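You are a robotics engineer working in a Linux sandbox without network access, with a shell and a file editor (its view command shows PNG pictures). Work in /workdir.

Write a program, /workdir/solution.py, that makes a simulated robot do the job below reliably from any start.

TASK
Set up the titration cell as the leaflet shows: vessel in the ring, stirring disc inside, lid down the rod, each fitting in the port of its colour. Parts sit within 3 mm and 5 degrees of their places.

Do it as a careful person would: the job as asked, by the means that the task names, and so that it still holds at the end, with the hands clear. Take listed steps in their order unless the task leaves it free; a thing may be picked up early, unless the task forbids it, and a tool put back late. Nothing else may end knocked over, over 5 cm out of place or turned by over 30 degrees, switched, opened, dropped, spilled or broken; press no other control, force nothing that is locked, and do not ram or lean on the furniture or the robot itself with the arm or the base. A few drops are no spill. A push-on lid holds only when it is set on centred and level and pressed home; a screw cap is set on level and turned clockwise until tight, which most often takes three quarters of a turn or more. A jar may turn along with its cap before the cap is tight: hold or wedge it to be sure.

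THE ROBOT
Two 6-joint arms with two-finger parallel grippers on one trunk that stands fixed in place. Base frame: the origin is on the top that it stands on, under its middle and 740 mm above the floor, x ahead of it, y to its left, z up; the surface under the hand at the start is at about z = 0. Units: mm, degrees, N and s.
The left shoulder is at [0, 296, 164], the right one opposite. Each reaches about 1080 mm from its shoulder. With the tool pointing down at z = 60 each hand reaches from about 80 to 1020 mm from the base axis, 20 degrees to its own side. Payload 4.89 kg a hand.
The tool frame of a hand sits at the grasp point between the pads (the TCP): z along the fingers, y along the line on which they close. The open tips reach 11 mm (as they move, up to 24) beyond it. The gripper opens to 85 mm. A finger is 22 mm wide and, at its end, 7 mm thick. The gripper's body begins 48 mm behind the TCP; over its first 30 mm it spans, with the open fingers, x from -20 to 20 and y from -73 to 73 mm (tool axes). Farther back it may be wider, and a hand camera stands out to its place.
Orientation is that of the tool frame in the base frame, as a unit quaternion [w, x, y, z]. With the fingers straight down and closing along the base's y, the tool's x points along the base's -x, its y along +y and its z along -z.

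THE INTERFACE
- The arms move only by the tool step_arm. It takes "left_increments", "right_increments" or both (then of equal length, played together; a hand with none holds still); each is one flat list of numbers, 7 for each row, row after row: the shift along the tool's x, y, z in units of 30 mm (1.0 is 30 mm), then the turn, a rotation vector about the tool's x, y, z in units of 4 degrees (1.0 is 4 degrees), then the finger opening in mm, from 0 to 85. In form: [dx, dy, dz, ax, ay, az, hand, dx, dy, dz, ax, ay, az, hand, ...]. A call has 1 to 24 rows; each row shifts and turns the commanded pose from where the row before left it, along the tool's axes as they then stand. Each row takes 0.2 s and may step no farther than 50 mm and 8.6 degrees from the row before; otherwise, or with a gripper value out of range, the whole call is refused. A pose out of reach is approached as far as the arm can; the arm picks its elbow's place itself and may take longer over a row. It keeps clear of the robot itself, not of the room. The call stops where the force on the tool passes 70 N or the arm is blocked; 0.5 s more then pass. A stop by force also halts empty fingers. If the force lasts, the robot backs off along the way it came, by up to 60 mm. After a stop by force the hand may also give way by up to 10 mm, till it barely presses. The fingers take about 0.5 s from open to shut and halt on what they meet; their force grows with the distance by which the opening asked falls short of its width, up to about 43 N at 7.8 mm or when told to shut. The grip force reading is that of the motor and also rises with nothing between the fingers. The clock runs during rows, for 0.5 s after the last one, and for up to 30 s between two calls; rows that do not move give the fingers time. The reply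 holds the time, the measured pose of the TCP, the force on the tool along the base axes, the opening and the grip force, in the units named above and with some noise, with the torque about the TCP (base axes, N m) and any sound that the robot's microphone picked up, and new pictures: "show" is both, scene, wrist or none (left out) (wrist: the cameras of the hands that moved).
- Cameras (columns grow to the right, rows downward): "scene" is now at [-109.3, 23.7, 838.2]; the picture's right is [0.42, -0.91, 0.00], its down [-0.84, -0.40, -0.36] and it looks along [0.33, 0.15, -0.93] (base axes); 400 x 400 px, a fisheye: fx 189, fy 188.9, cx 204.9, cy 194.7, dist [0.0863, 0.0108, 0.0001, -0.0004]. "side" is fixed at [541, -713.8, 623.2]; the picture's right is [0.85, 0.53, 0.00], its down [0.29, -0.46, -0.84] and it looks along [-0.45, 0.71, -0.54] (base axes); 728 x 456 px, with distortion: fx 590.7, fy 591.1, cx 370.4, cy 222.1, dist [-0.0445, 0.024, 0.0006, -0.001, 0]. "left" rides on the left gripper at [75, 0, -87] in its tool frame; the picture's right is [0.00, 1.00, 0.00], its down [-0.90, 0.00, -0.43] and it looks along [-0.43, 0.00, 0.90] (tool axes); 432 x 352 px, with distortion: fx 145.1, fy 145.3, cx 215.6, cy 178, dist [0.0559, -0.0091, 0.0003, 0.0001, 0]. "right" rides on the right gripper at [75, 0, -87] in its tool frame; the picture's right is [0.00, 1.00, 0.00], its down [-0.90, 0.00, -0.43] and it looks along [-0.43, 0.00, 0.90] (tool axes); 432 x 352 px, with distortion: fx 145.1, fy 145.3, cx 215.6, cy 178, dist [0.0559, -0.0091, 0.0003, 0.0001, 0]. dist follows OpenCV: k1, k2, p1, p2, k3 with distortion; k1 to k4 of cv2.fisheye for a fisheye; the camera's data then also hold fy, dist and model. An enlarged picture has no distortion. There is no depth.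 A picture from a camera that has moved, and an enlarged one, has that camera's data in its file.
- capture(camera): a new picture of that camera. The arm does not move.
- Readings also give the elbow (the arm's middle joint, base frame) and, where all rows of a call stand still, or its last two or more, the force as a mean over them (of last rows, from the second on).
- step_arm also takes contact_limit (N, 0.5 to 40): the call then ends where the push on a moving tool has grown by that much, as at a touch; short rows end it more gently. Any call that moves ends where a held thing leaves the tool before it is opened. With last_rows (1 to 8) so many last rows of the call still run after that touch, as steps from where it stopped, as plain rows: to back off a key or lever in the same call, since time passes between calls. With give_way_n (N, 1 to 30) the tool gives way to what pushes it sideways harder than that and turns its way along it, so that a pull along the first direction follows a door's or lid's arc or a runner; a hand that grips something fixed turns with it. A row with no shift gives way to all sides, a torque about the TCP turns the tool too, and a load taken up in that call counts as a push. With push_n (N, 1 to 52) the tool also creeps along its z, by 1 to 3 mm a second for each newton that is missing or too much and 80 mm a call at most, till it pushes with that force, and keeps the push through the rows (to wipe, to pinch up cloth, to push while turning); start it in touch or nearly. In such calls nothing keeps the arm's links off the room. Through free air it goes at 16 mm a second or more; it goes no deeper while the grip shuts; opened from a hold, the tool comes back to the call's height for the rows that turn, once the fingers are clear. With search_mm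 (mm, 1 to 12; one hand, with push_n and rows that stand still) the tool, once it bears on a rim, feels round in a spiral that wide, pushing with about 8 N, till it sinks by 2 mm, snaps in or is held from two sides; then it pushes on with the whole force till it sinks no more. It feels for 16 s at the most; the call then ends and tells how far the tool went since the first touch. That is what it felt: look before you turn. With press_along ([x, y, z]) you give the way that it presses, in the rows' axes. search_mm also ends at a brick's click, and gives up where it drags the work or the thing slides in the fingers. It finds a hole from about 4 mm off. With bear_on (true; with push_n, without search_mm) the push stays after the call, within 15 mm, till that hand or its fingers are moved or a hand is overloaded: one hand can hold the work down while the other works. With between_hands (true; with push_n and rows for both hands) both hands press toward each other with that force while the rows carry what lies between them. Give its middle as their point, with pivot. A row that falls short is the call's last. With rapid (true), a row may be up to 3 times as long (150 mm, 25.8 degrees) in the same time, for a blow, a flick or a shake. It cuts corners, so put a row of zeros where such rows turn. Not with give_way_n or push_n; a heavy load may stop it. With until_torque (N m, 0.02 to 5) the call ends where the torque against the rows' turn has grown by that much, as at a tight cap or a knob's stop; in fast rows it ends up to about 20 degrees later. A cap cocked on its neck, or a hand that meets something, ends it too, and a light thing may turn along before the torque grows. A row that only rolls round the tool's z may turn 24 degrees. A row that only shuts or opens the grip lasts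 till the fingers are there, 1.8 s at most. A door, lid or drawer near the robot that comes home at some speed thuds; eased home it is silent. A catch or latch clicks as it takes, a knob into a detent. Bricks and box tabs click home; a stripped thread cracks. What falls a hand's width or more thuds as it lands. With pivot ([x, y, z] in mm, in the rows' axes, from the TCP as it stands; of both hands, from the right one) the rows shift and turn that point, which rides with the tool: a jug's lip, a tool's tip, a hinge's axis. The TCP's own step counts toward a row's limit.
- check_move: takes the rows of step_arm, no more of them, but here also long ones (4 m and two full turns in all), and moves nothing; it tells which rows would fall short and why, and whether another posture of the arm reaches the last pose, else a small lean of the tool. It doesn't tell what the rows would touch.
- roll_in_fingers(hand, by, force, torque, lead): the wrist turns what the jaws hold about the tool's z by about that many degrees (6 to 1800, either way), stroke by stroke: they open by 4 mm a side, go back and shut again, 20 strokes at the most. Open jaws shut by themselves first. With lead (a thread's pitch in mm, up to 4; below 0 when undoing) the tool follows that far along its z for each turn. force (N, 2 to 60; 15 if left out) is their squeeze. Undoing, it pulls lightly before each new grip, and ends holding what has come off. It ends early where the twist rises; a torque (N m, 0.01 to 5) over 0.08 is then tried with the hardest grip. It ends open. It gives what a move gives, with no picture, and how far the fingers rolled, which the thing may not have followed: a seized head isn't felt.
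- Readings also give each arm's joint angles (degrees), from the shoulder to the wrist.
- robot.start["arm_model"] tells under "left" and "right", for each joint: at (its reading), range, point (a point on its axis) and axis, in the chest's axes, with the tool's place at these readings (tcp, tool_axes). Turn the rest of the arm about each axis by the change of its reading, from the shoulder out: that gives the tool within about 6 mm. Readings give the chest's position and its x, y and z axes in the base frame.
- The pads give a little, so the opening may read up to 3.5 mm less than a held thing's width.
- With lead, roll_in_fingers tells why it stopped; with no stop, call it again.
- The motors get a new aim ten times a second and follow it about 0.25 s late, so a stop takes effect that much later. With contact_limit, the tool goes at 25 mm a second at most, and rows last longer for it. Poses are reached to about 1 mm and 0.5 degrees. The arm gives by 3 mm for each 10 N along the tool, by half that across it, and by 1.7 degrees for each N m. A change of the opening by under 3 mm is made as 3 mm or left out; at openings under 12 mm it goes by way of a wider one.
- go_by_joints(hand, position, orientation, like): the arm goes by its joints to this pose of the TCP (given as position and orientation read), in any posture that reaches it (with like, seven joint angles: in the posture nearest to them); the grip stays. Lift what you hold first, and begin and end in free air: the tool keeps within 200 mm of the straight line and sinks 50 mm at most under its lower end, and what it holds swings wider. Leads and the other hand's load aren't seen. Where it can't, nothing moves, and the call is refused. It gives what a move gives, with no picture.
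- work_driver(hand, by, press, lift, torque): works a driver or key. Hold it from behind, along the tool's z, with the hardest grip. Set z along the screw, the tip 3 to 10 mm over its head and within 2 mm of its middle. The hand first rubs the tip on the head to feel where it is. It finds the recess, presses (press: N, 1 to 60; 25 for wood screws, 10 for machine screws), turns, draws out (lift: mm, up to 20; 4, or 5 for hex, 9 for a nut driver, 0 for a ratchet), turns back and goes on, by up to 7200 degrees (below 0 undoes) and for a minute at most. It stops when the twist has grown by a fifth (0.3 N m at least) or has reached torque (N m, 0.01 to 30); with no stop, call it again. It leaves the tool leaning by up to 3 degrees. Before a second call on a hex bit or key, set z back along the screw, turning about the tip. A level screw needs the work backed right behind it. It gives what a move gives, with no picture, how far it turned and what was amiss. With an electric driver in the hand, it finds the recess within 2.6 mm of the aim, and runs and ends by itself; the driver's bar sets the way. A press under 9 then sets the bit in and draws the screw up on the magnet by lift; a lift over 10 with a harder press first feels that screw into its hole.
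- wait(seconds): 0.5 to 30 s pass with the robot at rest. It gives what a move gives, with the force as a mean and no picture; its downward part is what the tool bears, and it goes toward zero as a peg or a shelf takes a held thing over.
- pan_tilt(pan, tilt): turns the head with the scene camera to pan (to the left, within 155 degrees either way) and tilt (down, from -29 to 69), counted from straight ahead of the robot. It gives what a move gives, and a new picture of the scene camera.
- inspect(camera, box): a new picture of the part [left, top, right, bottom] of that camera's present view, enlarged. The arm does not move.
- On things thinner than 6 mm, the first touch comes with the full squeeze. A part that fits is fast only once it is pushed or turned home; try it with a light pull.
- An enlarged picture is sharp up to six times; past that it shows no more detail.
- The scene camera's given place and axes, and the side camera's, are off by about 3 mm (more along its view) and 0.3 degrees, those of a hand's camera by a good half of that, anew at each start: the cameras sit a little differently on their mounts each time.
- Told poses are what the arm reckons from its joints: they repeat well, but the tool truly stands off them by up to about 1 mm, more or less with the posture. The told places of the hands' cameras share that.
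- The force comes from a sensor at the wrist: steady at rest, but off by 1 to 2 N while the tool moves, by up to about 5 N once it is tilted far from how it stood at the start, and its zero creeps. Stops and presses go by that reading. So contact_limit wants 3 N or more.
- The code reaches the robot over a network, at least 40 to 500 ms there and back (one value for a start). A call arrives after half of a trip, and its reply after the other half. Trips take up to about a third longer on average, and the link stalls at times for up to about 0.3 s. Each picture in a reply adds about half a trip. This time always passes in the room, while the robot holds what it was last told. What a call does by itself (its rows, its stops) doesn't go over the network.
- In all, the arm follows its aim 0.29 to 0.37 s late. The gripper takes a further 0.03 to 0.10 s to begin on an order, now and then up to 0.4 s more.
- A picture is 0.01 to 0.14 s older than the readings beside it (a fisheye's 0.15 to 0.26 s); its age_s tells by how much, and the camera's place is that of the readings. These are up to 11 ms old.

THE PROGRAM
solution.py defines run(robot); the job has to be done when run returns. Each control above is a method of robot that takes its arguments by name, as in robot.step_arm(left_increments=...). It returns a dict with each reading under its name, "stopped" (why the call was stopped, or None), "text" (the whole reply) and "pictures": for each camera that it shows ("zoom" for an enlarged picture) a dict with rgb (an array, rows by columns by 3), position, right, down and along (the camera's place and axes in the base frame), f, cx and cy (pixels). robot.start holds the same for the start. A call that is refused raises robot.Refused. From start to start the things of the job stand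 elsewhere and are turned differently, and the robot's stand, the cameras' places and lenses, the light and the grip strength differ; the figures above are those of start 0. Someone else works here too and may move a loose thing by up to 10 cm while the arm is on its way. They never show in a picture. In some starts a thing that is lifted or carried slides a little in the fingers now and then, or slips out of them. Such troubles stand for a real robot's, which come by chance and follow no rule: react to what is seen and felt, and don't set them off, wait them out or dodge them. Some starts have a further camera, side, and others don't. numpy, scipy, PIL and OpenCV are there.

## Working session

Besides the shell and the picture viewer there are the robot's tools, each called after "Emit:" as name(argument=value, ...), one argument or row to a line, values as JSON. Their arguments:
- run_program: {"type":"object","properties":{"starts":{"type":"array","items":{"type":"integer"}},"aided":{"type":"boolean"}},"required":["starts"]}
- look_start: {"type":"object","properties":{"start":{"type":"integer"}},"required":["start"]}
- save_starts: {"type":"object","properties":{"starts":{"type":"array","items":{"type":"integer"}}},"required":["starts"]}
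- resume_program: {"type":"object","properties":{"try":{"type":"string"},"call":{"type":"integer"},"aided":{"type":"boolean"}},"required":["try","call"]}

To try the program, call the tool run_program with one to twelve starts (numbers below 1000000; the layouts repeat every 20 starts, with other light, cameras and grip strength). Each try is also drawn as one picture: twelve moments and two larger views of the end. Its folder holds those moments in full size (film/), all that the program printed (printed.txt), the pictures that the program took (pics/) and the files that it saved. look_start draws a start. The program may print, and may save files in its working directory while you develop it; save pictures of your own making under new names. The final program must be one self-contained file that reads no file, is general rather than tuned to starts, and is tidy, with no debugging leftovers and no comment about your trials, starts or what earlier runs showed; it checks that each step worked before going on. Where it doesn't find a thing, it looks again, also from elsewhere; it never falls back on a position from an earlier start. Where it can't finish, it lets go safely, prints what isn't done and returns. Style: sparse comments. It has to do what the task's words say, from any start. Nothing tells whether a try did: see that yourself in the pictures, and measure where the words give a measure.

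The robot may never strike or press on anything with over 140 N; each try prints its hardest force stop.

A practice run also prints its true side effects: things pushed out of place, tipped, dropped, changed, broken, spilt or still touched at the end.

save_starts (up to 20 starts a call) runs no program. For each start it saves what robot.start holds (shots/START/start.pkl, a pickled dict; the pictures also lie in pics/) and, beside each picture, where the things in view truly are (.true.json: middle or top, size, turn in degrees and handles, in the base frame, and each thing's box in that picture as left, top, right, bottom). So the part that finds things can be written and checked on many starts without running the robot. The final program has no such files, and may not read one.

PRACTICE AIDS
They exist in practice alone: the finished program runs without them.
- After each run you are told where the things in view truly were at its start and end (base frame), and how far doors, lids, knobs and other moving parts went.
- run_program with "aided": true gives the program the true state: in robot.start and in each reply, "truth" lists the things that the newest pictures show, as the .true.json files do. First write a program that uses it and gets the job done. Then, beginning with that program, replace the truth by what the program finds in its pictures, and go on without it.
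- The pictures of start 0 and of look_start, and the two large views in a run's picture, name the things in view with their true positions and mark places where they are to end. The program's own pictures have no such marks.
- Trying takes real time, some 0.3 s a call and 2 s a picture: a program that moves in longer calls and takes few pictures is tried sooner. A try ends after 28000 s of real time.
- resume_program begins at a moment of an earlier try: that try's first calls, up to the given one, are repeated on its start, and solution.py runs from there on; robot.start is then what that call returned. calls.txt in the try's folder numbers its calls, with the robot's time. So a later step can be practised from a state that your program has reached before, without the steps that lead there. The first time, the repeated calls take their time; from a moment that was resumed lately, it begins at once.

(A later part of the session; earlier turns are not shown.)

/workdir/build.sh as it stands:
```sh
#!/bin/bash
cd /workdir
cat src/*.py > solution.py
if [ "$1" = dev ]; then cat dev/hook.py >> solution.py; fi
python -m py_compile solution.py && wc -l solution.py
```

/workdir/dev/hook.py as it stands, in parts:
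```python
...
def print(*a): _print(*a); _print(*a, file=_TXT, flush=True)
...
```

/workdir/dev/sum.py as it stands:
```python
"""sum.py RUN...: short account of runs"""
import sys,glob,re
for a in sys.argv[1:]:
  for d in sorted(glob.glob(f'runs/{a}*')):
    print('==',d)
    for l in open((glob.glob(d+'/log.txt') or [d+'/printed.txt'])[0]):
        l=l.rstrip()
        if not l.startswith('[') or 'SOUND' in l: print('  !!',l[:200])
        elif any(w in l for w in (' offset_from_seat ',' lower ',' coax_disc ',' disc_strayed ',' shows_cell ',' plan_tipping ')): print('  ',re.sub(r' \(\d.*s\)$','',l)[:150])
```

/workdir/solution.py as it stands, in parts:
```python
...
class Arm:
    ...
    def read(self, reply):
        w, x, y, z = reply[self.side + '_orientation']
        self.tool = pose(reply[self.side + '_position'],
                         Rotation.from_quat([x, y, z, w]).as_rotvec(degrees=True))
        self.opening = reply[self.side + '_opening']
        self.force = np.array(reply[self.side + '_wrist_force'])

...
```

```bash
cd /workdir && ls runs | tail -14 && python dev/sum.py 076_start131 076_start151 076_start129 | head -90; grep -h "locate stirring" runs/076_start1{31,51,20}/log.txt
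```

```text
075_start76
075_start77
076_start120
076_start121
076_start123
076_start127
076_start128
076_start129
076_start131
076_start134
076_start135
076_start136
076_start137
076_start151
== runs/076_start131
   [ 57   103] lower vessel left -0.1 xy [-0.3  0.1] F [0.9, -0.2, 2.3]
   [ 64   112] offset_from_seat vessel [ 0.4 -0.6 -0.2 -0.1 -0.   0. ] g0.72 #38
   [ 97   180] offset_from_seat stirring disc None g0.23 #122
   [125   235] lower stirring disc left 0.0 xy [0.1 0.4] F [-0.1, -0.1, 0.5]
   [133   245] offset_from_seat stirring disc [ 0.6 -0.6  0.  -0.   0.  -0. ] g0.76 #212
   [163   299] lower lid left 0.4 xy [-0.6 -0.4] F [-0.2, 0.4, 1.4]
   [170   308] offset_from_seat lid [ 0.2  0.5  0.4 -0.   0.1 -0.3] g0.85 #225
   [227   394] lower septum plug left -0.5 xy [-0.   0.6] F [0.2, 0.7, -1.8]
   [233   401] offset_from_seat septum plug [-0.  -0.2 -0.   0.1 -0.1 -0. ] g0.86 #266
   [246   420] offset_from_seat septum plug [-0.  -0.3 -0.  -0.1  0.1  0. ] g0.91 #269
   [254   434] disc_strayed False [ 0.4  0.7 -1.2] g0.53/0.00 #274 cell [232.1  -4.8] truth [0, 0]
   [284   485] lower dosing tip left 0.1 xy [0.5 0. ] F [-0.9, -0.1, 0.6]
   [291   494] offset_from_seat dosing tip [-0.3 -0.1  0.4 -0.5  0.5  0. ] g0.92 #291
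   [321   544] lower platinum electrode left -1.1 xy [0.3 1.3] F [-0.9, -0.3, 1.0]
   [328   553] offset_from_seat platinum electrode [-0.2 -0.1  0.2  0.5  0.2  0. ] g0.83 #306
   [357   597] lower drying tube left 1.5 xy [ 0.4 -0.3] F [-0.4, 0.5, 0.9]
   [364   606] offset_from_seat drying tube [-0.3  0.2  0.3 -0.2 -0.1  0. ] g0.88 #321
  !! The cell is set up.
  !! views 103 cpu 54
== runs/076_start151
   [ 57    97] lower vessel left 0.2 xy [-0.3 -0.2] F [0.4, 0.5, 0.7]
   [ 64   106] offset_from_seat vessel [-0.3  0.5 -0.1 -0.  -0.1 -0. ] g0.74 #38
   [ 97   171] offset_from_seat stirring disc None g0.24 #122
   [125   222] lower stirring disc left 0.4 xy [ 0.8 -0.3] F [0.2, 0.0, 0.2]
   [133   232] offset_from_seat stirring disc [-0.7 -0.4  0.1 -0.  -0.   0. ] g0.90 #212
   [163   283] lower lid left -1.2 xy [-0.  -0.1] F [0.6, 0.2, 0.0]
   [170   292] offset_from_seat lid [ 0.3  0.3 -0.  -0.1 -0.1 -0.4] g0.89 #227
   [226   370] lower septum plug left 1.0 xy [0.2 0.6] F [-1.2, -0.8, 0.8]
   [232   377] offset_from_seat septum plug [ 0.2 -0.4  0.3 -0.4 -0.   0. ] g0.90 #268
   [244   393] offset_from_seat septum plug [ 0.1 -0.5  0.2 -0.4  0.5 -0. ] g0.90 #271
   [252   405] disc_strayed False [ 1.4  0.4 -0.3] g0.56/0.00 #274 cell [233.2  -5.1] truth [0, 0]
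   [282   453] lower dosing tip left 0.4 xy [0.5 0.1] F [-0.8, -1.6, 0.7]
   [289   461] offset_from_seat dosing tip [-0.1  0.1 -0.   0.6  0.3 -0. ] g0.93 #293
   [319   508] lower platinum electrode left -0.7 xy [0.5 1.4] F [-2.6, 1.0, 0.5]
   [326   516] offset_from_seat platinum electrode [-0.2 -0.6 -0.3 -0.7  0.3 -0. ] g0.74 #308
   [355   558] lower drying tube left 0.8 xy [0.3 0.2] F [-0.3, -0.8, 1.1]
   [362   567] offset_from_seat drying tube [ 0.1 -0.1  0.4 -0.  -0.2 -0. ] g0.83 #323
  !! The cell is set up.
  !! views 103 cpu 54
== runs/076_start129
   [ 56    92] lower vessel left 0.3 xy [0.3 0.3] F [-0.8, -0.5, 0.8]
   [ 63   100] offset_from_seat vessel [ 0.5  0.1  0.2  0.  -0.1  0. ] g0.79 #38
   [ 91   150] lower stirring disc left -0.0 xy [0.3 0.6] F [-0.6, -0.7, 0.5]
   [ 99   159] offset_from_seat stirring disc [ 0.6 -0.4  0.  -0.   0.  -0. ] g0.87 #128
  !! [114   185] SOUND heard: thud
  !! lid: it slipped out of the fingers
   [119   191] offset_from_seat lid None g0.87 #134
   [161   254] lower lid left -0.7 xy [ 0.  -0.3] F [-0.7, -1.0, 0.6]
   [168   262] offset_from_seat lid [-0.2 -1.   0.3 -0.1 -0.5  0.3] g0.88 #154
   [217   338] lower septum plug left 9.7 xy [0.1 0.4] F [0.1, -0.5, -0.2]
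   [223   345] offset_from_seat septum plug [ 0.1 -0.4  7.2  0.2 -0.3 -0. ] g0.88 #191
   [235   360] offset_from_seat septum plug [ 0.1 -0.5  0.3  0.  -0.3  0. ] g0.90 #194
   [243   372] disc_strayed False [-0.6 -0.   0.4] g0.56/0.00 #196 cell [331.6 -23.1] truth [0, 0]
   [272   415] lower dosing tip left 16.1 xy [ 0.4 -0.1] F [-0.5, -1.1, 1.8]
   [276   423] lower dosing tip left 0.7 xy [-0.1  0.2] F [0.5, -0.5, 1.9]
   [283   431] offset_from_seat dosing tip [ 0.1  0.  -0.2 -0.3 -0.6 -0. ] g0.89 #216
   [313   479] lower platinum electrode left 0.1 xy [ 0.6 -0.1] F [-0.2, -0.2, 1.5]
   [320   487] offset_from_seat platinum electrode [-0.  -0.2 -0.2  0.4  0.2 -0. ] g0.81 #231
   [349   529] lower drying tube left 1.1 xy [-0.2 -0. ] F [-0.1, 0.2, 0.8]
   [356   536] offset_from_seat drying tube [ 0.3  0.3  0.6 -0.  -0.  -0. ] g0.83 #246
  !! The cell is set up.
  !! views 106 cpu 56
[ 68   119] locate stirring disc [188.3 325.    6.6 -27.4  28.6  84.5] g0.83 #108 (4.1s)
[101   187] locate stirring disc [255.7 239.5   9.1   0.    0.    0. ] g0.91 #192 (4.3s)
[ 68   112] locate stirring disc [187.5 324.8   6.9 -27.4  28.7  84.2] g0.86 #108 (4.2s)
[101   177] locate stirring disc [254.7 248.2   8.3   0.    0.    0. ] g0.94 #192 (4.3s)
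[ 68   116] locate stirring disc [233.4 323.   10.1 -59.5  74.4  60.1] g0.65 #108 (4.2s)
[101   186] locate stirring disc [292.9 271.9   9.6   0.    0.    0. ] g0.94 #192 (4.2s)
```

View /workdir/runs/076_start129/film.png

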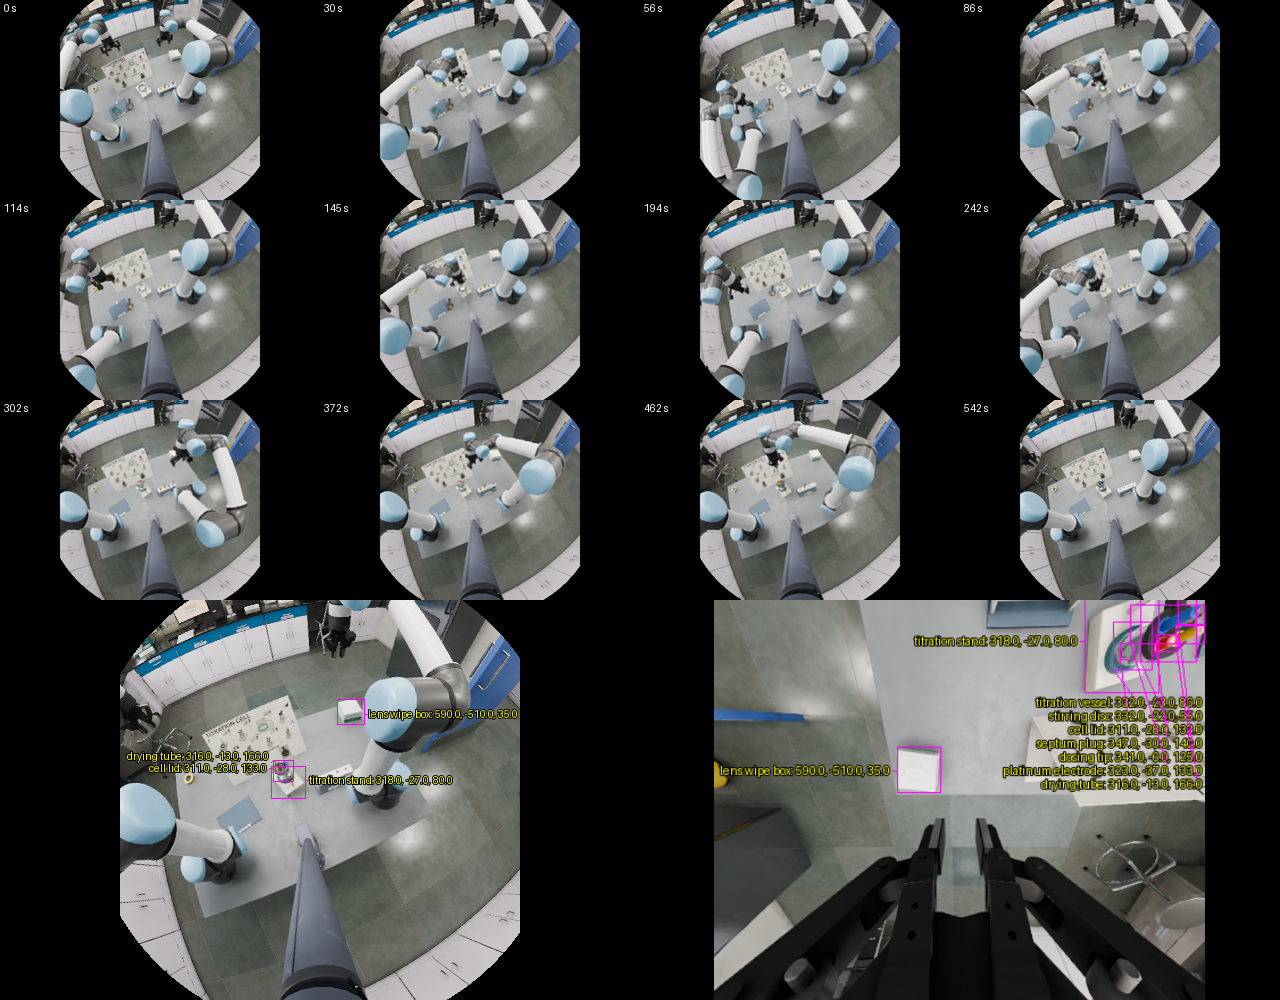

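```bash
cd /workdir && grep -n -E "shows_cell|calibrate|TOUCH|SOUND|find_cell|^[a-zA-Z]" runs/076_start121/log.txt | cut -c1-190 | head -50; ./build.sh; tail -15 solution.py; awk 'length>100' solution.py; grep -n "#" solution.py
```

```text
1:[ 20    40] shows_cell NO [324.4 -94.4  -0.    0.    0.   42.1] g[0.09, 0.01, -0.07, -0.01] rod 0.06 v[3, 4, 5, 6] (0.0s)
2:[ 36    75] calibrate left [0.09, 0.69, 0.02, -0.1, 0.07, 0.07] cell [273.9 -82.6   0.   -0.    0.   39.1] (14.7s)
15:[ 65   124]   fit#42 find_cell v[23, 24] g0.83 at [274.  -82.4   0. ] tilt 0.0 hd 38.8 moved [0.1 0.2 0. ]
21:[ 73   140] play stopped in row 5 (left hand): TOUCH {'contact_limit': 4} at [273.6 -82.4 112. ] F [0.4, 0.1, 0.5] (0.0s)
24:[ 80   150]   fit#48 find_cell v[27, 28] g0.79 at [273.9 -82.6   0. ] tilt 0.0 hd 38.6 moved [-0.1  0.2  0. ]
34:[101   192]   fit#126 find_cell v[33, 34] g0.78 at [273.9 -82.6   0. ] tilt 0.0 hd 38.7 moved [-0.  0. -0.]
42:[116   214]   fit#132 find_cell v[37, 38] g0.63 at [274.4 -83.2   0. ] tilt 0.0 hd 39.0 moved [ 0.6 -0.4  0. ]
56:[145   268] play stopped in row 5 (left hand): TOUCH {'contact_limit': 4} at [274.9 -84.4 111.4] F [0.0, 0.2, 0.3] (0.0s)
59:[152   278]   fit#251 find_cell v[49, 50] g0.80 at [274.  -82.5   0. ] tilt 0.0 hd 38.7 moved [-0.5  0.6  0. ]
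61:[156   282]   fit#254 find_cell v[51, 52] g0.63 at [274.1 -83.    0. ] tilt 0.0 hd 38.6 moved [ 0.2 -0.5  0. ]
72:[177   317]   fit#269 find_cell v[57, 58] g0.77 at [274.  -82.6   0. ] tilt 0.0 hd 38.7 moved [-0.1  0.4  0. ]
78:[185   331] play stopped in row 4 (left hand): TOUCH {'contact_limit': 4} at [232.3 -31.5 151.2] F [-0.1, 0.1, -0.5] (0.0s)
81:[192   340]   fit#275 find_cell v[61, 62] g0.79 at [273.9 -82.6   0. ] tilt 0.0 hd 38.9 moved [0.4 0.4 0. ]
83:[203   366] calibrate right [1.31, 0.88, 2.24, -0.32, 0.04, 0.03] cell [275.8 -81.8  -0.   -0.   -0.   39.8] (0.6s)
97:[232   412]   fit#306 find_cell v[75, 76] g0.86 at [275.7 -81.9  -0. ] tilt 0.0 hd 39.9 moved [-0.1 -0.1 -0. ]
105:[247   434]   fit#312 find_cell v[79, 80] g0.86 at [276.3 -81.9  -0. ] tilt 0.0 hd 40.0 moved [ 0.2  0.1 -0. ]
109:[259   452]   fit#315 find_cell v[81, 82] g0.84 at [276.  -81.6  -0. ] tilt 0.0 hd 40.3 moved [-0.2  0.4 -0. ]
121:[288   499]   fit#331 find_cell v[91, 92] g0.83 at [276.2 -81.4  -0. ] tilt 0.0 hd 40.4 moved [ 0.2  0.2 -0. ]
130:[304   526]   fit#337 find_cell v[95, 96] g0.83 at [276.1 -81.6  -0. ] tilt 0.0 hd 40.4 moved [-0.3 -0.1 -0. ]
141:[325   559]   fit#346 find_cell v[101, 102] g0.80 at [276.5 -81.6  -0. ] tilt 0.0 hd 40.3 moved [ 0.4  0.  -0. ]
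150:[341   586]   fit#352 find_cell v[105, 106] g0.78 at [275.7 -81.2  -0. ] tilt 0.0 hd 39.5 moved [-0.5  0.5 -0. ]
161:[362   619]   fit#361 find_cell v[111, 112] g0.80 at [275.5 -81.2  -0. ] tilt 0.0 hd 39.6 moved [-0.2  0.  -0. ]
170:[377   642]   fit#367 find_cell v[115, 116] g0.75 at [275.5 -81.1  -0. ] tilt 0.0 hd 39.8 moved [-0. -0. -0.]
172:The cell is set up.
173:views 117 cpu 62
1559 solution.py
        if arm.part:
            self.put_back(arm)
        self.park(arm)


def run(robot):
    job = Job(robot)
    for stage in (job.assemble, lambda: job.withdraw(job.left), lambda: job.withdraw(job.right)):
        try:
            stage()
        except (Trouble, robot.Refused) as trouble:
            print(trouble)
    missing = [part.name for part in PARTS
               if part not in job.seated or (part is DISC and not job.disc_centred)]
    print('Not done: ' + ', '.join(missing) if missing else 'The cell is set up.')
24:# ---------------------------------------------------------------- geometry
88:# ------------------------------------------------------------------ models
209:# The stand's frame lies on the table under the ring's middle, with y towards the rod.
265:# ------------------------------------------------------------------ vision
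570:# -------------------------------------------------------------------- arms
577:BERTHS = {(-110, 0): 200, (30, -340): 250}  # what the left hand gives the mast and the right arm
578:BLIND_SWING = 12    # how far outward an arm may turn without knowing what stands by its foot
579:FINEST = 4          # pixels to the mm; the models are not finer than that
790:        # The told places of camera and tool differ by a steady offset; the tool's counts.
798:# --------------------------------------------------------------------- job
800:SEEN = 0.4          # the grade from which a fit counts as a sighting
801:DISC_SEEN = 0.55    # the same for the disc, whose few edges fit many things
802:HIGH = 330          # the hand's height for looking round, well over the leaflet
803:FAR = 475           # a wrist that is lower than that reaches no farther ahead
806:STEEPEST = 24       # the most that the vessel is tipped
852:    if part is VESSEL:   # only its white graduation tells one end from the other
943:    # ------------------------------------------------------------ moving
981:    # ------------------------------------------------------------ seeing
1140:        # One view tells little about depth, so a freer fit has to be clearly better.
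1169:    # ---------------------------------------------------------- planning
1273:    # ---------------------------------------------------------- handling
1279:        if part is ELECTRODE:   # its own blue passes for the tray's
1341:        if not len(spots):   # the load may block the view
1404:                break   # lifted again, a wedged plug would take the lid along
1461:                # Standing on its edge, it topples when it is made to run against the wall.
```

Emit:
run_program(
  starts=[142,144,145,146,150,152,153,158,159,140,147,154],
)

```text
start 142: the program ran to its end; ended at 540 s after 341 calls; force stops 0; side effects: none; picture: runs/077_start142/film.png
truly, at the start (base frame, mm): titration stand middle [343.0, -50.0, 80.0], turned 19.0 degrees; titration vessel middle [361.0, 283.0, 48.0], turned -113.0 degrees; stirring disc middle [280.0, 253.0, 13.0], turned 61.0 degrees; cell lid middle [293.0, 121.0, 22.0], turned -115.0 degrees; septum plug middle [308.0, -312.0, 76.0], turned -104.0 degrees; dosing tip middle [329.0, -231.0, 61.0], turned -104.0 degrees; platinum electrode middle [298.0, -353.0, 69.0], turned -104.0 degrees; drying tube middle [319.0, -272.0, 102.0], turned -104.0 degrees; titration cell leaflet middle [583.0, 35.0, 133.0], turned -89.0 degrees; lens wipe box middle [640.0, -560.0, 35.0], turned -97.0 degrees; fitting holder middle [310.0, -291.0, 37.0], turned -104.0 degrees; cell parts holder middle [298.0, 203.0, 4.0], turned -100.0 degrees
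truly, at the end (base frame, mm): titration stand middle [343.0, -50.0, 80.0], turned 19.0 degrees; titration vessel middle [348.0, -63.0, 86.0], turned -153.0 degrees; stirring disc middle [348.0, -62.0, 55.0], turned 32.0 degrees; cell lid middle [341.0, -43.0, 133.0], turned 20.0 degrees; septum plug middle [341.0, -80.0, 140.0], turned -114.0 degrees; dosing tip middle [364.0, -71.0, 125.0], turned -103.0 degrees; platinum electrode middle [332.0, -56.0, 133.0], turned 21.0 degrees; drying tube middle [356.0, -48.0, 166.0], turned -85.0 degrees
lid: it slipped out of the fingers
The cell is set up.

start 144: the program ran to its end; ended at 516 s after 323 calls; force stops 0; side effects: none; picture: runs/077_start144/film.png
truly, at the start (base frame, mm): titration stand middle [293.0, -14.0, 80.0], turned 111.0 degrees; titration vessel middle [372.0, 364.0, 48.0], turned 126.0 degrees; stirring disc middle [299.0, 312.0, 13.0], turned -75.0 degrees; cell lid middle [342.0, 246.0, 22.0], turned -57.0 degrees; septum plug middle [334.0, -266.0, 76.0], turned -113.0 degrees; dosing tip middle [367.0, -189.0, 61.0], turned -113.0 degrees; platinum electrode middle [317.0, -304.0, 69.0], turned -113.0 degrees; drying tube middle [351.0, -227.0, 102.0], turned -113.0 degrees; lens wipe box middle [640.0, -460.0, 35.0], turned -97.0 degrees; titration cell leaflet middle [592.0, -44.0, 133.0], turned -85.0 degrees; cell parts holder middle [351.0, 264.0, 4.0], turned -75.0 degrees; fitting holder middle [339.0, -245.0, 37.0], turned -113.0 degrees
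truly, at the end (base frame, mm): titration stand middle [293.0, -14.0, 80.0], turned 111.0 degrees; titration vessel middle [306.0, -8.0, 86.0], turned 72.0 degrees; stirring disc middle [306.0, -9.0, 55.0], turned -100.0 degrees; cell lid middle [286.0, -15.0, 133.0], turned 111.0 degrees; septum plug middle [322.0, -15.0, 140.0], turned -125.0 degrees; dosing tip middle [313.0, 8.0, 125.0], turned -48.0 degrees; platinum electrode middle [299.0, -24.0, 133.0], turned -77.0 degrees; drying tube middle [290.0, 0.0, 166.0], turned -32.0 degrees; lens wipe box middle [640.0, -460.0, 35.0], turned -97.0 degrees
The cell is set up.

start 145: the program ran to its end; ended at 493 s after 324 calls; force stops 0; side effects: none; picture: runs/077_start145/film.png
truly, at the start (base frame, mm): titration stand middle [346.0, 31.0, 80.0], turned 68.0 degrees; titration vessel middle [367.0, 351.0, 48.0], turned 57.0 degrees; stirring disc middle [274.0, 314.0, 13.0], turned -87.0 degrees; cell lid middle [279.0, 185.0, 22.0], turned -29.0 degrees; septum plug middle [297.0, -268.0, 76.0], turned -82.0 degrees; dosing tip middle [285.0, -185.0, 61.0], turned -82.0 degrees; platinum electrode middle [303.0, -310.0, 69.0], turned -82.0 degrees; drying tube middle [291.0, -227.0, 102.0], turned -82.0 degrees; lens wipe box middle [640.0, -460.0, 35.0], turned -97.0 degrees; titration cell leaflet middle [619.0, 14.0, 133.0], turned -91.0 degrees; cell parts holder middle [315.0, 256.0, 4.0], turned -87.0 degrees
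truly, at the end (base frame, mm): titration stand middle [346.0, 31.0, 80.0], turned 68.0 degrees; titration vessel middle [359.0, 26.0, 86.0], turned 5.0 degrees; stirring disc middle [358.0, 26.0, 55.0], turned -147.0 degrees; cell lid middle [339.0, 33.0, 133.0], turned 68.0 degrees; septum plug middle [366.0, 9.0, 140.0], turned 17.0 degrees; dosing tip middle [375.0, 32.0, 125.0], turned -88.0 degrees; platinum electrode middle [343.0, 18.0, 133.0], turned -87.0 degrees; drying tube middle [352.0, 42.0, 166.0], turned -28.0 degrees; lens wipe box middle [640.0, -460.0, 35.0], turned -97.0 degrees
The cell is set up.

start 146: the program ran to its end; ended at 635 s after 364 calls; force stops 0; side effects: none; picture: runs/077_start146/film.png
truly, at the start (base frame, mm): titration stand middle [260.0, -21.0, 80.0], turned -115.0 degrees; titration vessel middle [297.0, 274.0, 48.0], turned -97.0 degrees; stirring disc middle [231.0, 282.0, 13.0], turned -97.0 degrees; cell lid middle [239.0, 158.0, 22.0], turned 31.0 degrees; septum plug middle [297.0, -234.0, 76.0], turned -99.0 degrees; dosing tip middle [311.0, -151.0, 61.0], turned -99.0 degrees; platinum electrode middle [290.0, -275.0, 69.0], turned -99.0 degrees; drying tube middle [304.0, -192.0, 102.0], turned -99.0 degrees; lens wipe box middle [590.0, -510.0, 35.0], turned -97.0 degrees; titration cell leaflet middle [539.0, -60.0, 133.0], turned -89.0 degrees; fitting holder middle [296.0, -212.0, 37.0], turned -99.0 degrees
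truly, at the end (base frame, mm): titration stand middle [260.0, -20.0, 80.0], turned -115.0 degrees; titration vessel middle [248.0, -14.0, 86.0], turned -155.0 degrees; stirring disc middle [247.0, -14.0, 55.0], turned -133.0 degrees; cell lid middle [268.0, -24.0, 133.0], turned -116.0 degrees; septum plug middle [243.0, 3.0, 140.0], turned -112.0 degrees; dosing tip middle [232.0, -19.0, 125.0], turned -97.0 degrees; platinum electrode middle [265.0, -8.0, 133.0], turned -112.0 degrees; drying tube middle [254.0, -30.0, 166.0], turned -51.0 degrees; lens wipe box middle [590.0, -510.0, 35.0], turned -97.0 degrees
The cell is set up.

start 150: the program ran to its end; ended at 521 s after 362 calls; force stops 0; side effects: none; picture: runs/077_start150/film.png
truly, at the start (base frame, mm): titration stand middle [254.0, -34.0, 80.0], turned 166.0 degrees; titration vessel middle [317.0, 287.0, 48.0], turned -115.0 degrees; stirring disc middle [257.0, 316.0, 13.0], turned -115.0 degrees; cell lid middle [296.0, 140.0, 22.0], turned -78.0 degrees; septum plug middle [267.0, -289.0, 76.0], turned -101.0 degrees; dosing tip middle [283.0, -207.0, 61.0], turned -101.0 degrees; platinum electrode middle [260.0, -331.0, 69.0], turned -101.0 degrees; drying tube middle [275.0, -248.0, 102.0], turned -101.0 degrees; titration cell leaflet middle [531.0, 80.0, 133.0], turned -99.0 degrees; lens wipe box middle [590.0, -510.0, 35.0], turned -97.0 degrees
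truly, at the end (base frame, mm): titration stand middle [254.0, -34.0, 80.0], turned 166.0 degrees; titration vessel middle [258.0, -21.0, 86.0], turned -178.0 degrees; stirring disc middle [258.0, -21.0, 55.0], turned -172.0 degrees; cell lid middle [252.0, -42.0, 133.0], turned 165.0 degrees; septum plug middle [273.0, -12.0, 140.0], turned -118.0 degrees; dosing tip middle [249.0, -6.0, 125.0], turned -149.0 degrees; platinum electrode middle [267.0, -37.0, 133.0], turned -10.0 degrees; drying tube middle [243.0, -30.0, 166.0], turned -130.0 degrees; lens wipe box middle [590.0, -510.0, 35.0], turned -97.0 degrees
The cell is set up.

start 152: the program ran to its end; ended at 576 s after 338 calls; force stops 0; side effects: none; picture: runs/077_start152/film.png
truly, at the start (base frame, mm): titration stand middle [359.0, -39.0, 80.0], turned -157.0 degrees; titration vessel middle [366.0, 292.0, 48.0], turned -111.0 degrees; stirring disc middle [304.0, 317.0, 13.0], turned -111.0 degrees; cell lid middle [351.0, 164.0, 22.0], turned -65.0 degrees; septum plug middle [287.0, -319.0, 76.0], turned -92.0 degrees; dosing tip middle [290.0, -236.0, 61.0], turned -92.0 degrees; platinum electrode middle [285.0, -361.0, 69.0], turned -92.0 degrees; drying tube middle [288.0, -277.0, 102.0], turned -92.0 degrees; titration cell leaflet middle [599.0, 26.0, 133.0], turned -96.0 degrees; lens wipe box middle [640.0, -510.0, 35.0], turned -97.0 degrees; fitting holder middle [283.0, -298.0, 37.0], turned -92.0 degrees; cell parts holder middle [318.0, 247.0, 4.0], turned -111.0 degrees
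truly, at the end (base frame, mm): titration stand middle [396.0, -118.0, 80.0], turned -157.0 degrees; titration vessel middle [391.0, -105.0, 86.0], turned -164.0 degrees; stirring disc middle [391.0, -106.0, 55.0], turned -148.0 degrees; cell lid middle [400.0, -125.0, 133.0], turned -158.0 degrees; septum plug middle [399.0, -89.0, 140.0], turned 6.0 degrees; dosing tip middle [375.0, -98.0, 125.0], turned -130.0 degrees; platinum electrode middle [408.0, -112.0, 133.0], turned -129.0 degrees; drying tube middle [385.0, -122.0, 166.0], turned -71.0 degrees; lens wipe box middle [640.0, -510.0, 35.0], turned -97.0 degrees
The cell is set up.

start 153: the program ran to its end; ended at 637 s after 344 calls; force stops 0; side effects: none; picture: runs/077_start153/film.png
truly, at the start (base frame, mm): titration stand middle [357.0, 11.0, 80.0], turned -57.0 degrees; titration vessel middle [347.0, 329.0, 48.0], turned -88.0 degrees; stirring disc middle [281.0, 348.0, 13.0], turned -125.0 degrees; cell lid middle [343.0, 211.0, 22.0], turned -107.0 degrees; septum plug middle [317.0, -239.0, 76.0], turned -117.0 degrees; dosing tip middle [355.0, -164.0, 61.0], turned -117.0 degrees; platinum electrode middle [298.0, -276.0, 69.0], turned -117.0 degrees; drying tube middle [336.0, -201.0, 102.0], turned -117.0 degrees; titration cell leaflet middle [571.0, 9.0, 133.0], turned -88.0 degrees; lens wipe box middle [640.0, -460.0, 35.0], turned -97.0 degrees; fitting holder middle [323.0, -218.0, 37.0], turned -117.0 degrees; cell parts holder middle [321.0, 268.0, 4.0], turned -88.0 degrees
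truly, at the end (base frame, mm): titration stand middle [357.0, 11.0, 80.0], turned -57.0 degrees; titration vessel middle [345.0, 3.0, 86.0], turned -115.0 degrees; stirring disc middle [346.0, 3.0, 55.0], turned -171.0 degrees; cell lid middle [364.0, 15.0, 133.0], turned -57.0 degrees; septum plug middle [329.0, 7.0, 140.0], turned -116.0 degrees; dosing tip middle [342.0, -13.0, 125.0], turned -22.0 degrees; platinum electrode middle [349.0, 21.0, 133.0], turned -69.0 degrees; drying tube middle [363.0, 0.0, 166.0], turned -11.0 degrees; lens wipe box middle [640.0, -460.0, 35.0], turned -97.0 degrees
stirring disc: it has been moved
The cell is set up.

start 158: the program ran to its end; ended at 510 s after 324 calls; force stops 0; side effects: none; picture: runs/077_start158/film.png
truly, at the start (base frame, mm): titration stand middle [348.0, -4.0, 80.0], turned 160.0 degrees; titration vessel middle [378.0, 312.0, 48.0], turned -89.0 degrees; stirring disc middle [312.0, 312.0, 13.0], turned -89.0 degrees; cell lid middle [363.0, 188.0, 22.0], turned -35.0 degrees; septum plug middle [297.0, -250.0, 76.0], turned -95.0 degrees; dosing tip middle [303.0, -166.0, 61.0], turned -95.0 degrees; platinum electrode middle [293.0, -291.0, 69.0], turned -95.0 degrees; drying tube middle [300.0, -208.0, 102.0], turned -95.0 degrees; titration cell leaflet middle [573.0, -20.0, 133.0], turned -91.0 degrees; cell parts holder middle [350.0, 252.0, 4.0], turned -89.0 degrees; lens wipe box middle [640.0, -510.0, 35.0], turned -97.0 degrees; fitting holder middle [294.0, -228.0, 37.0], turned -95.0 degrees; label tape roll middle [640.0, 490.0, 10.0], turned -90.0 degrees
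truly, at the end (base frame, mm): titration stand middle [348.0, -4.0, 80.0], turned 160.0 degrees; titration vessel middle [353.0, 10.0, 86.0], turned -140.0 degrees; stirring disc middle [353.0, 10.0, 55.0], turned -156.0 degrees; cell lid middle [346.0, -11.0, 133.0], turned 159.0 degrees; septum plug middle [370.0, 16.0, 140.0], turned -115.0 degrees; dosing tip middle [346.0, 25.0, 125.0], turned -175.0 degrees; platinum electrode middle [360.0, -7.0, 133.0], turned -25.0 degrees; drying tube middle [337.0, 2.0, 166.0], turned -130.0 degrees; lens wipe box middle [640.0, -510.0, 35.0], turned -97.0 degrees
The cell is set up.

start 159: the program ran to its end; ended at 451 s after 323 calls; force stops 0; side effects: none; picture: runs/077_start159/film.png
truly, at the start (base frame, mm): titration stand middle [319.0, 11.0, 80.0], turned 85.0 degrees; titration vessel middle [370.0, 333.0, 48.0], turned -101.0 degrees; stirring disc middle [305.0, 346.0, 13.0], turned -101.0 degrees; cell lid middle [324.0, 205.0, 22.0], turned 94.0 degrees; septum plug middle [317.0, -197.0, 76.0], turned -70.0 degrees; dosing tip middle [289.0, -118.0, 61.0], turned -70.0 degrees; platinum electrode middle [332.0, -237.0, 69.0], turned -70.0 degrees; drying tube middle [303.0, -158.0, 102.0], turned -70.0 degrees; titration cell leaflet middle [576.0, 21.0, 133.0], turned -92.0 degrees; lens wipe box middle [640.0, -460.0, 35.0], turned -97.0 degrees; fitting holder middle [307.0, -179.0, 37.0], turned -70.0 degrees; cell parts holder middle [330.0, 279.0, 4.0], turned -101.0 degrees
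truly, at the end (base frame, mm): titration stand middle [319.0, 11.0, 80.0], turned 85.0 degrees; titration vessel middle [334.0, 10.0, 86.0], turned -158.0 degrees; stirring disc middle [334.0, 10.0, 55.0], turned -144.0 degrees; cell lid middle [313.0, 12.0, 133.0], turned 85.0 degrees; septum plug middle [346.0, -3.0, 140.0], turned 31.0 degrees; dosing tip middle [348.0, 22.0, 125.0], turned -75.0 degrees; platinum electrode middle [321.0, -1.0, 133.0], turned -74.0 degrees; drying tube middle [323.0, 24.0, 166.0], turned -15.0 degrees; lens wipe box middle [640.0, -460.0, 35.0], turned -97.0 degrees
The cell is set up.

start 140: the program ran to its end; ended at 583 s after 357 calls; force stops 0; side effects: none; picture: runs/077_start140/film.png
truly, at the start (base frame, mm): titration stand middle [287.0, -49.0, 80.0], turned -96.0 degrees; titration vessel middle [302.0, 262.0, 48.0], turned -74.0 degrees; stirring disc middle [234.0, 328.0, 11.0], turned 167.0 degrees; cell lid middle [272.0, 139.0, 22.0], turned 152.0 degrees; septum plug middle [275.0, -266.0, 76.0], turned -76.0 degrees; dosing tip middle [254.0, -185.0, 61.0], turned -76.0 degrees; platinum electrode middle [285.0, -307.0, 69.0], turned -76.0 degrees; drying tube middle [264.0, -226.0, 102.0], turned -76.0 degrees; titration cell leaflet middle [546.0, 41.0, 133.0], turned -89.0 degrees; lens wipe box middle [590.0, -510.0, 35.0], turned -97.0 degrees
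truly, at the end (base frame, mm): titration stand middle [287.0, -49.0, 80.0], turned -96.0 degrees; titration vessel middle [273.0, -48.0, 86.0], turned -125.0 degrees; stirring disc middle [273.0, -47.0, 55.0], turned -82.0 degrees; cell lid middle [294.0, -49.0, 133.0], turned -96.0 degrees; septum plug middle [262.0, -33.0, 140.0], turned 9.0 degrees; dosing tip middle [259.0, -58.0, 125.0], turned -84.0 degrees; platinum electrode middle [286.0, -36.0, 133.0], turned -66.0 degrees; drying tube middle [284.0, -61.0, 166.0], turned -6.0 degrees; lens wipe box middle [590.0, -510.0, 35.0], turned -97.0 degrees
The cell is set up.

start 147: the program ran to its end; ended at 505 s after 323 calls; force stops 0; side effects: none; picture: runs/077_start147/film.png
truly, at the start (base frame, mm): titration stand middle [307.0, -170.0, 80.0], turned 106.0 degrees; titration vessel middle [303.0, 218.0, 48.0], turned -102.0 degrees; stirring disc middle [239.0, 232.0, 13.0], turned -102.0 degrees; cell lid middle [294.0, 101.0, 22.0], turned 114.0 degrees; septum plug middle [307.0, -420.0, 76.0], turned -95.0 degrees; dosing tip middle [314.0, -336.0, 61.0], turned -95.0 degrees; platinum electrode middle [303.0, -461.0, 69.0], turned -95.0 degrees; drying tube middle [311.0, -378.0, 102.0], turned -95.0 degrees; titration cell leaflet middle [534.0, -131.0, 133.0], turned -85.0 degrees; fitting holder middle [305.0, -398.0, 37.0], turned -95.0 degrees; lens wipe box middle [590.0, -610.0, 35.0], turned -97.0 degrees; cell parts holder middle [263.0, 165.0, 4.0], turned -102.0 degrees
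truly, at the end (base frame, mm): titration stand middle [307.0, -170.0, 80.0], turned 106.0 degrees; titration vessel middle [321.0, -166.0, 86.0], turned -131.0 degrees; stirring disc middle [321.0, -166.0, 55.0], turned -124.0 degrees; cell lid middle [301.0, -172.0, 133.0], turned 106.0 degrees; septum plug middle [337.0, -174.0, 140.0], turned -1.0 degrees; dosing tip middle [330.0, -150.0, 125.0], turned 87.0 degrees; platinum electrode middle [313.0, -181.0, 133.0], turned -19.0 degrees; drying tube middle [306.0, -157.0, 166.0], turned 12.0 degrees; label tape roll middle [590.0, 390.0, 10.0], turned -90.0 degrees; titration cell leaflet middle [534.0, -131.0, 133.0], turned -85.0 degrees
The cell is set up.

start 154: the program ran to its end; ended at 597 s after 376 calls; force stops 0; side effects: none; picture: runs/077_start154/film.png
truly, at the start (base frame, mm): titration stand middle [185.0, -19.0, 80.0], turned -172.0 degrees; titration vessel middle [269.0, 330.0, 48.0], turned 120.0 degrees; stirring disc middle [195.0, 288.0, 13.0], turned 50.0 degrees; cell lid middle [251.0, 161.0, 22.0], turned -106.0 degrees; dosing tip middle [238.0, -180.0, 61.0], turned -101.0 degrees; platinum electrode middle [213.0, -304.0, 69.0], turned -101.0 degrees; drying tube middle [230.0, -221.0, 102.0], turned -101.0 degrees; titration cell leaflet middle [456.0, 64.0, 133.0], turned -84.0 degrees; lens wipe box middle [540.0, -510.0, 35.0], turned -97.0 degrees; fitting holder middle [222.0, -241.0, 37.0], turned -101.0 degrees
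truly, at the end (base frame, mm): titration stand middle [122.0, -10.0, 80.0], turned -171.0 degrees; titration vessel middle [120.0, 4.0, 86.0], turned 37.0 degrees; stirring disc middle [120.0, 4.0, 55.0], turned 33.0 degrees; cell lid middle [123.0, -17.0, 133.0], turned -171.0 degrees; septum plug middle [130.0, 19.0, 140.0], turned -77.0 degrees; dosing tip middle [106.0, 15.0, 125.0], turned -137.0 degrees; platinum electrode middle [134.0, -6.0, 133.0], turned -7.0 degrees; drying tube middle [109.0, -10.0, 166.0], turned -107.0 degrees; lens wipe box middle [540.0, -510.0, 35.0], turned -97.0 degrees
The cell is set up.
```

```bash
cd /workdir && ls runs/077_start154 && cat > dev/measure.py <<'E'
import numpy as np
# start, stand x y yaw, vessel, disc, lid x y yaw, plug, tip, electrode, tube
D='''142 343 -50 19 348 -63 348 -62 341 -43 20 341 -80 364 -71 332 -56 356 -48
144 293 -14 111 306 -8 306 -9 286 -15 111 322 -15 313 8 299 -24 290 0
145 346 31 68 359 26 358 26 339 33 68 366 9 375 32 343 18 352 42
146 260 -20 -115 248 -14 247 -14 268 -24 -116 243 3 232 -19 265 -8 254 -30
150 254 -34 166 258 -21 258 -21 252 -42 165 273 -12 249 -6 267 -37 243 -30
152 396 -118 -157 391 -105 391 -106 400 -125 -158 399 -89 375 -98 408 -112 385 -122
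153 357 11 -57 345 3 346 3 364 15 -57 329 7 342 -13 349 21 363 0
158 348 -4 160 353 10 353 10 346 -11 159 370 16 346 25 360 -7 337 2
159 319 11 85 334 10 334 10 313 12 85 346 -3 348 22 321 -1 323 24
140 287 -49 -96 273 -48 273 -47 294 -49 -96 262 -33 259 -58 286 -36 284 -61
147 307 -170 106 321 -166 321 -166 301 -172 106 337 -174 330 -150 313 -181 306 -157
154 122 -10 -171 120 4 120 4 123 -17 -171 130 19 106 15 134 -6 109 -10'''
for l in D.split('\n'):
    v=np.array(l.split(),float); a=np.radians(v[3]); R=np.array([[np.cos(a),-np.sin(a)],[np.sin(a),np.cos(a)]])
    loc=lambda i:(v[i:i+2]-v[1:3])@R+(0,14)
    want={4:(0,0),6:(0,0),8:(0,21.5),11:(-12.5,-12.5),13:(12.5,-12.5),15:(-12.5,12.5),17:(12.5,12.5)}
    print(int(v[0]),[round(float(np.linalg.norm(loc(i)-w)),1) for i,w in want.items()],'lid yaw',v[10]-v[3])
E
python dev/measure.py
```

```text
calls.txt
film
film.png
pics
printed.txt
solution.py
142 [0.5, 1.3, 0.5, 1.5, 0.6, 0.6, 1.0] lid yaw 1.0
144 [1.0, 0.1, 1.7, 1.2, 0.9, 1.1, 1.8] lid yaw 0.0
145 [0.2, 1.0, 0.8, 0.5, 0.7, 0.9, 0.1] lid yaw 0.0
146 [0.7, 0.3, 1.5, 1.8, 1.7, 1.1, 0.9] lid yaw -1.0
150 [0.8, 0.8, 0.7, 0.8, 1.0, 1.5, 0.9] lid yaw -1.0
152 [0.5, 1.0, 1.1, 1.9, 1.0, 1.1, 1.2] lid yaw -1.0
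153 [0.5, 0.8, 0.7, 1.0, 1.0, 0.3, 0.5] lid yaw 0.0
158 [0.9, 0.9, 0.6, 1.3, 0.7, 0.3, 0.4] lid yaw -1.0
159 [1.1, 1.1, 1.5, 1.9, 1.7, 1.7, 1.6] lid yaw 0.0
140 [0.5, 0.5, 0.9, 0.8, 0.7, 0.9, 0.3] lid yaw 0.0
147 [0.6, 0.6, 1.2, 1.3, 1.2, 1.3, 1.2] lid yaw 0.0
154 [0.3, 0.3, 0.4, 0.9, 0.9, 0.6, 0.6] lid yaw 0.0
```

View /workdir/runs/077_start154/film.png

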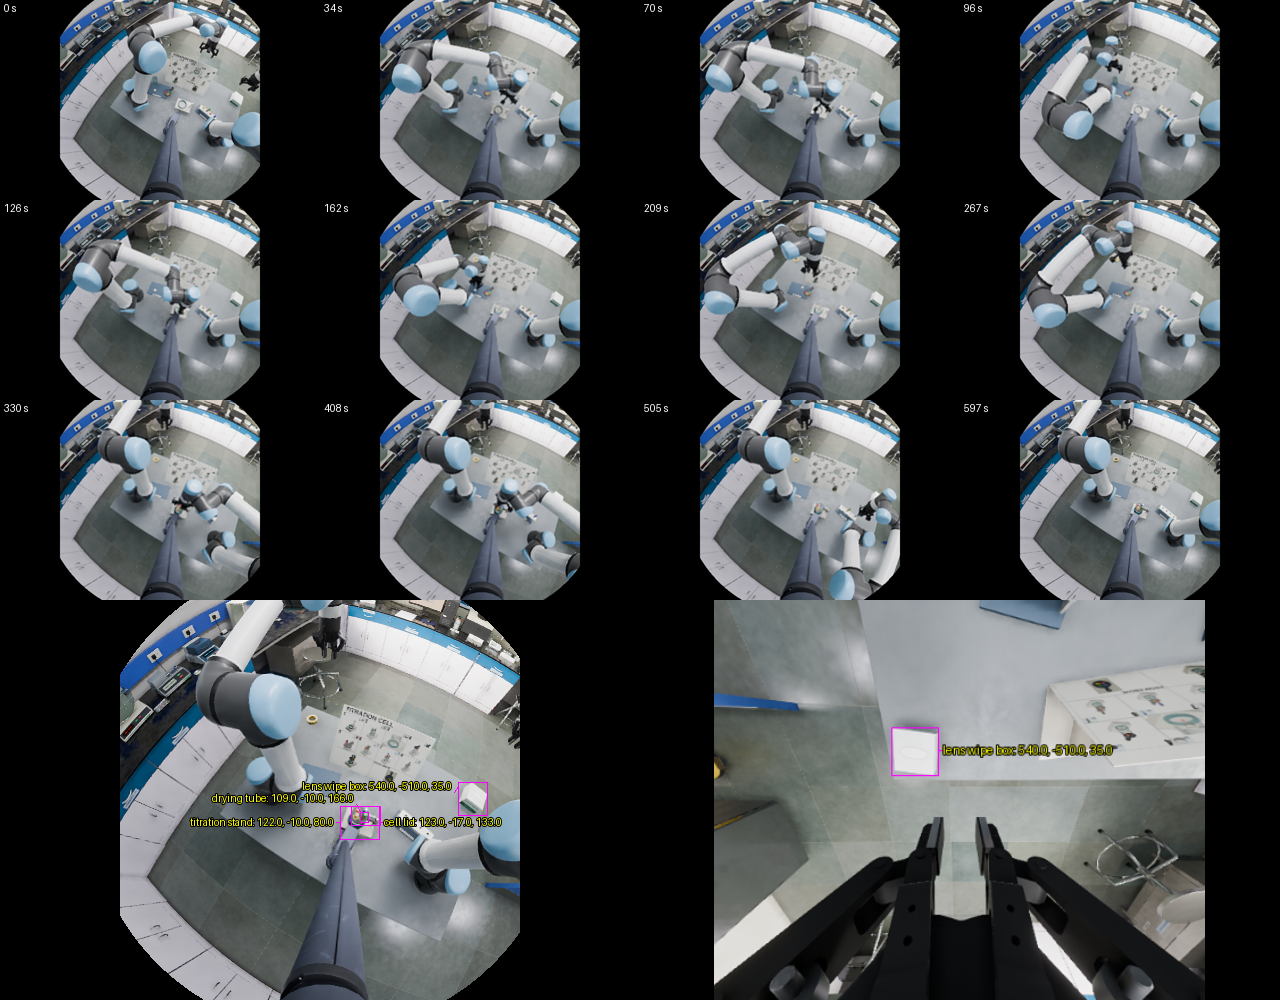

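View /workdir/runs/077_start152/film.png

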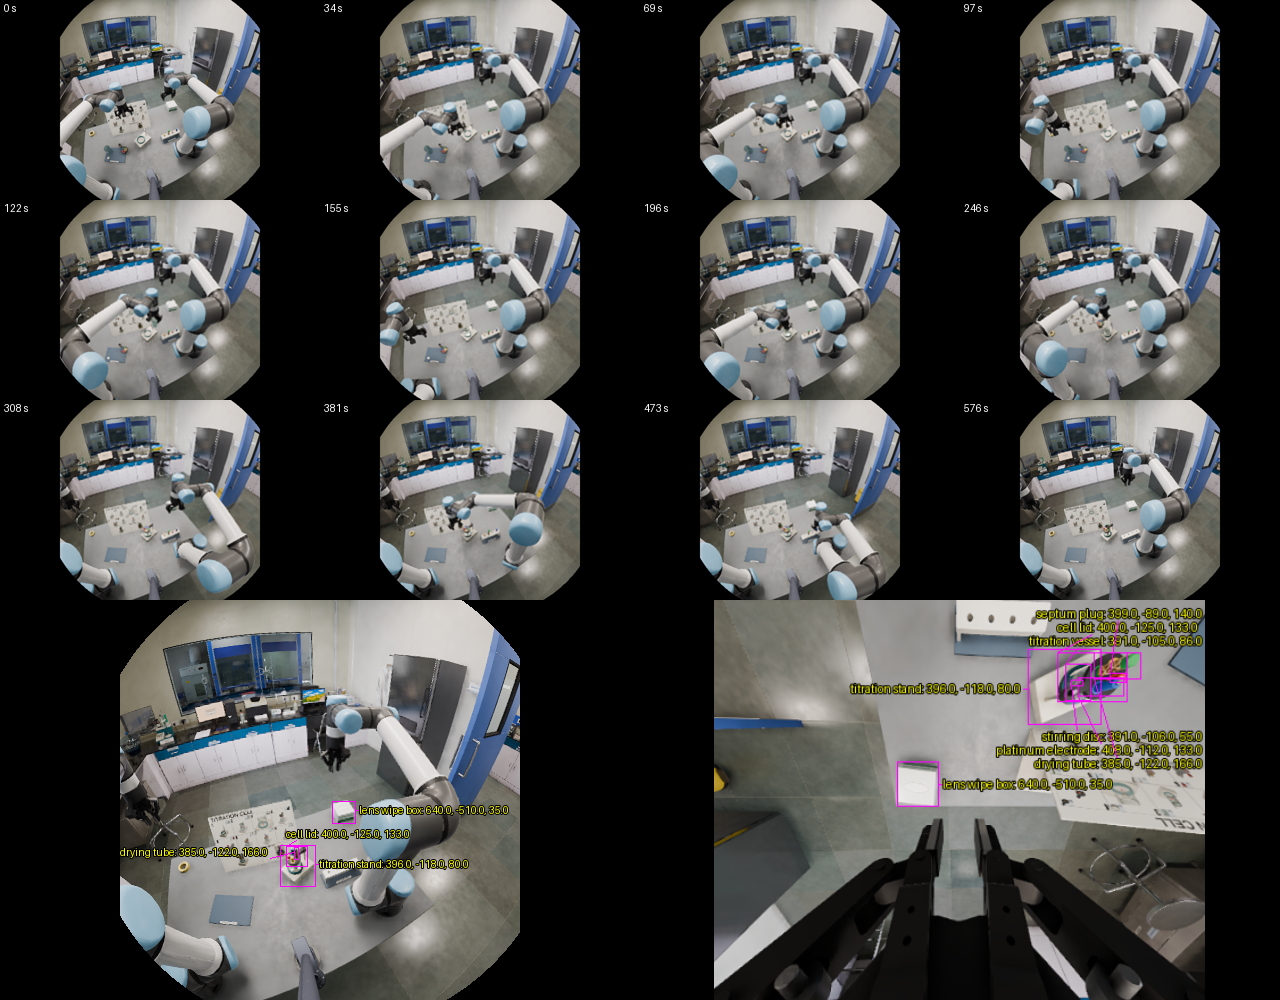

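```bash
cd /workdir && cmp solution.py runs/077_start154/solution.py && echo same && python - <<'E'
import ast,re,collections
src=open('solution.py').read(); t=ast.parse(src)
names=[n.name for n in ast.walk(t) if isinstance(n,(ast.FunctionDef,ast.ClassDef))]
names+=[x.id for n in t.body if isinstance(n,ast.Assign) for tg in n.targets for x in ast.walk(tg) if isinstance(x,ast.Name)]
names+=[n.attr for n in ast.walk(t) if isinstance(n,ast.Attribute) and isinstance(n.ctx,ast.Store)]
print('used once only:',[n for n in set(names) if len(re.findall(r'\b'+n+r'\b',src))<2])
print('file/truth use:',re.findall(r'\bopen\(|pickle|truth|imread|imwrite|np\.load|\bos\.|sleep',src))
print('prints:',[l.strip() for l in src.split('\n') if 'print(' in l])
E
```

```text
same
used once only: []
file/truth use: []
prints: ["print(f'{part.name}: {trouble}')", 'print(trouble)', "print('Not done: ' + ', '.join(missing) if missing else 'The cell is set up.')"]
```

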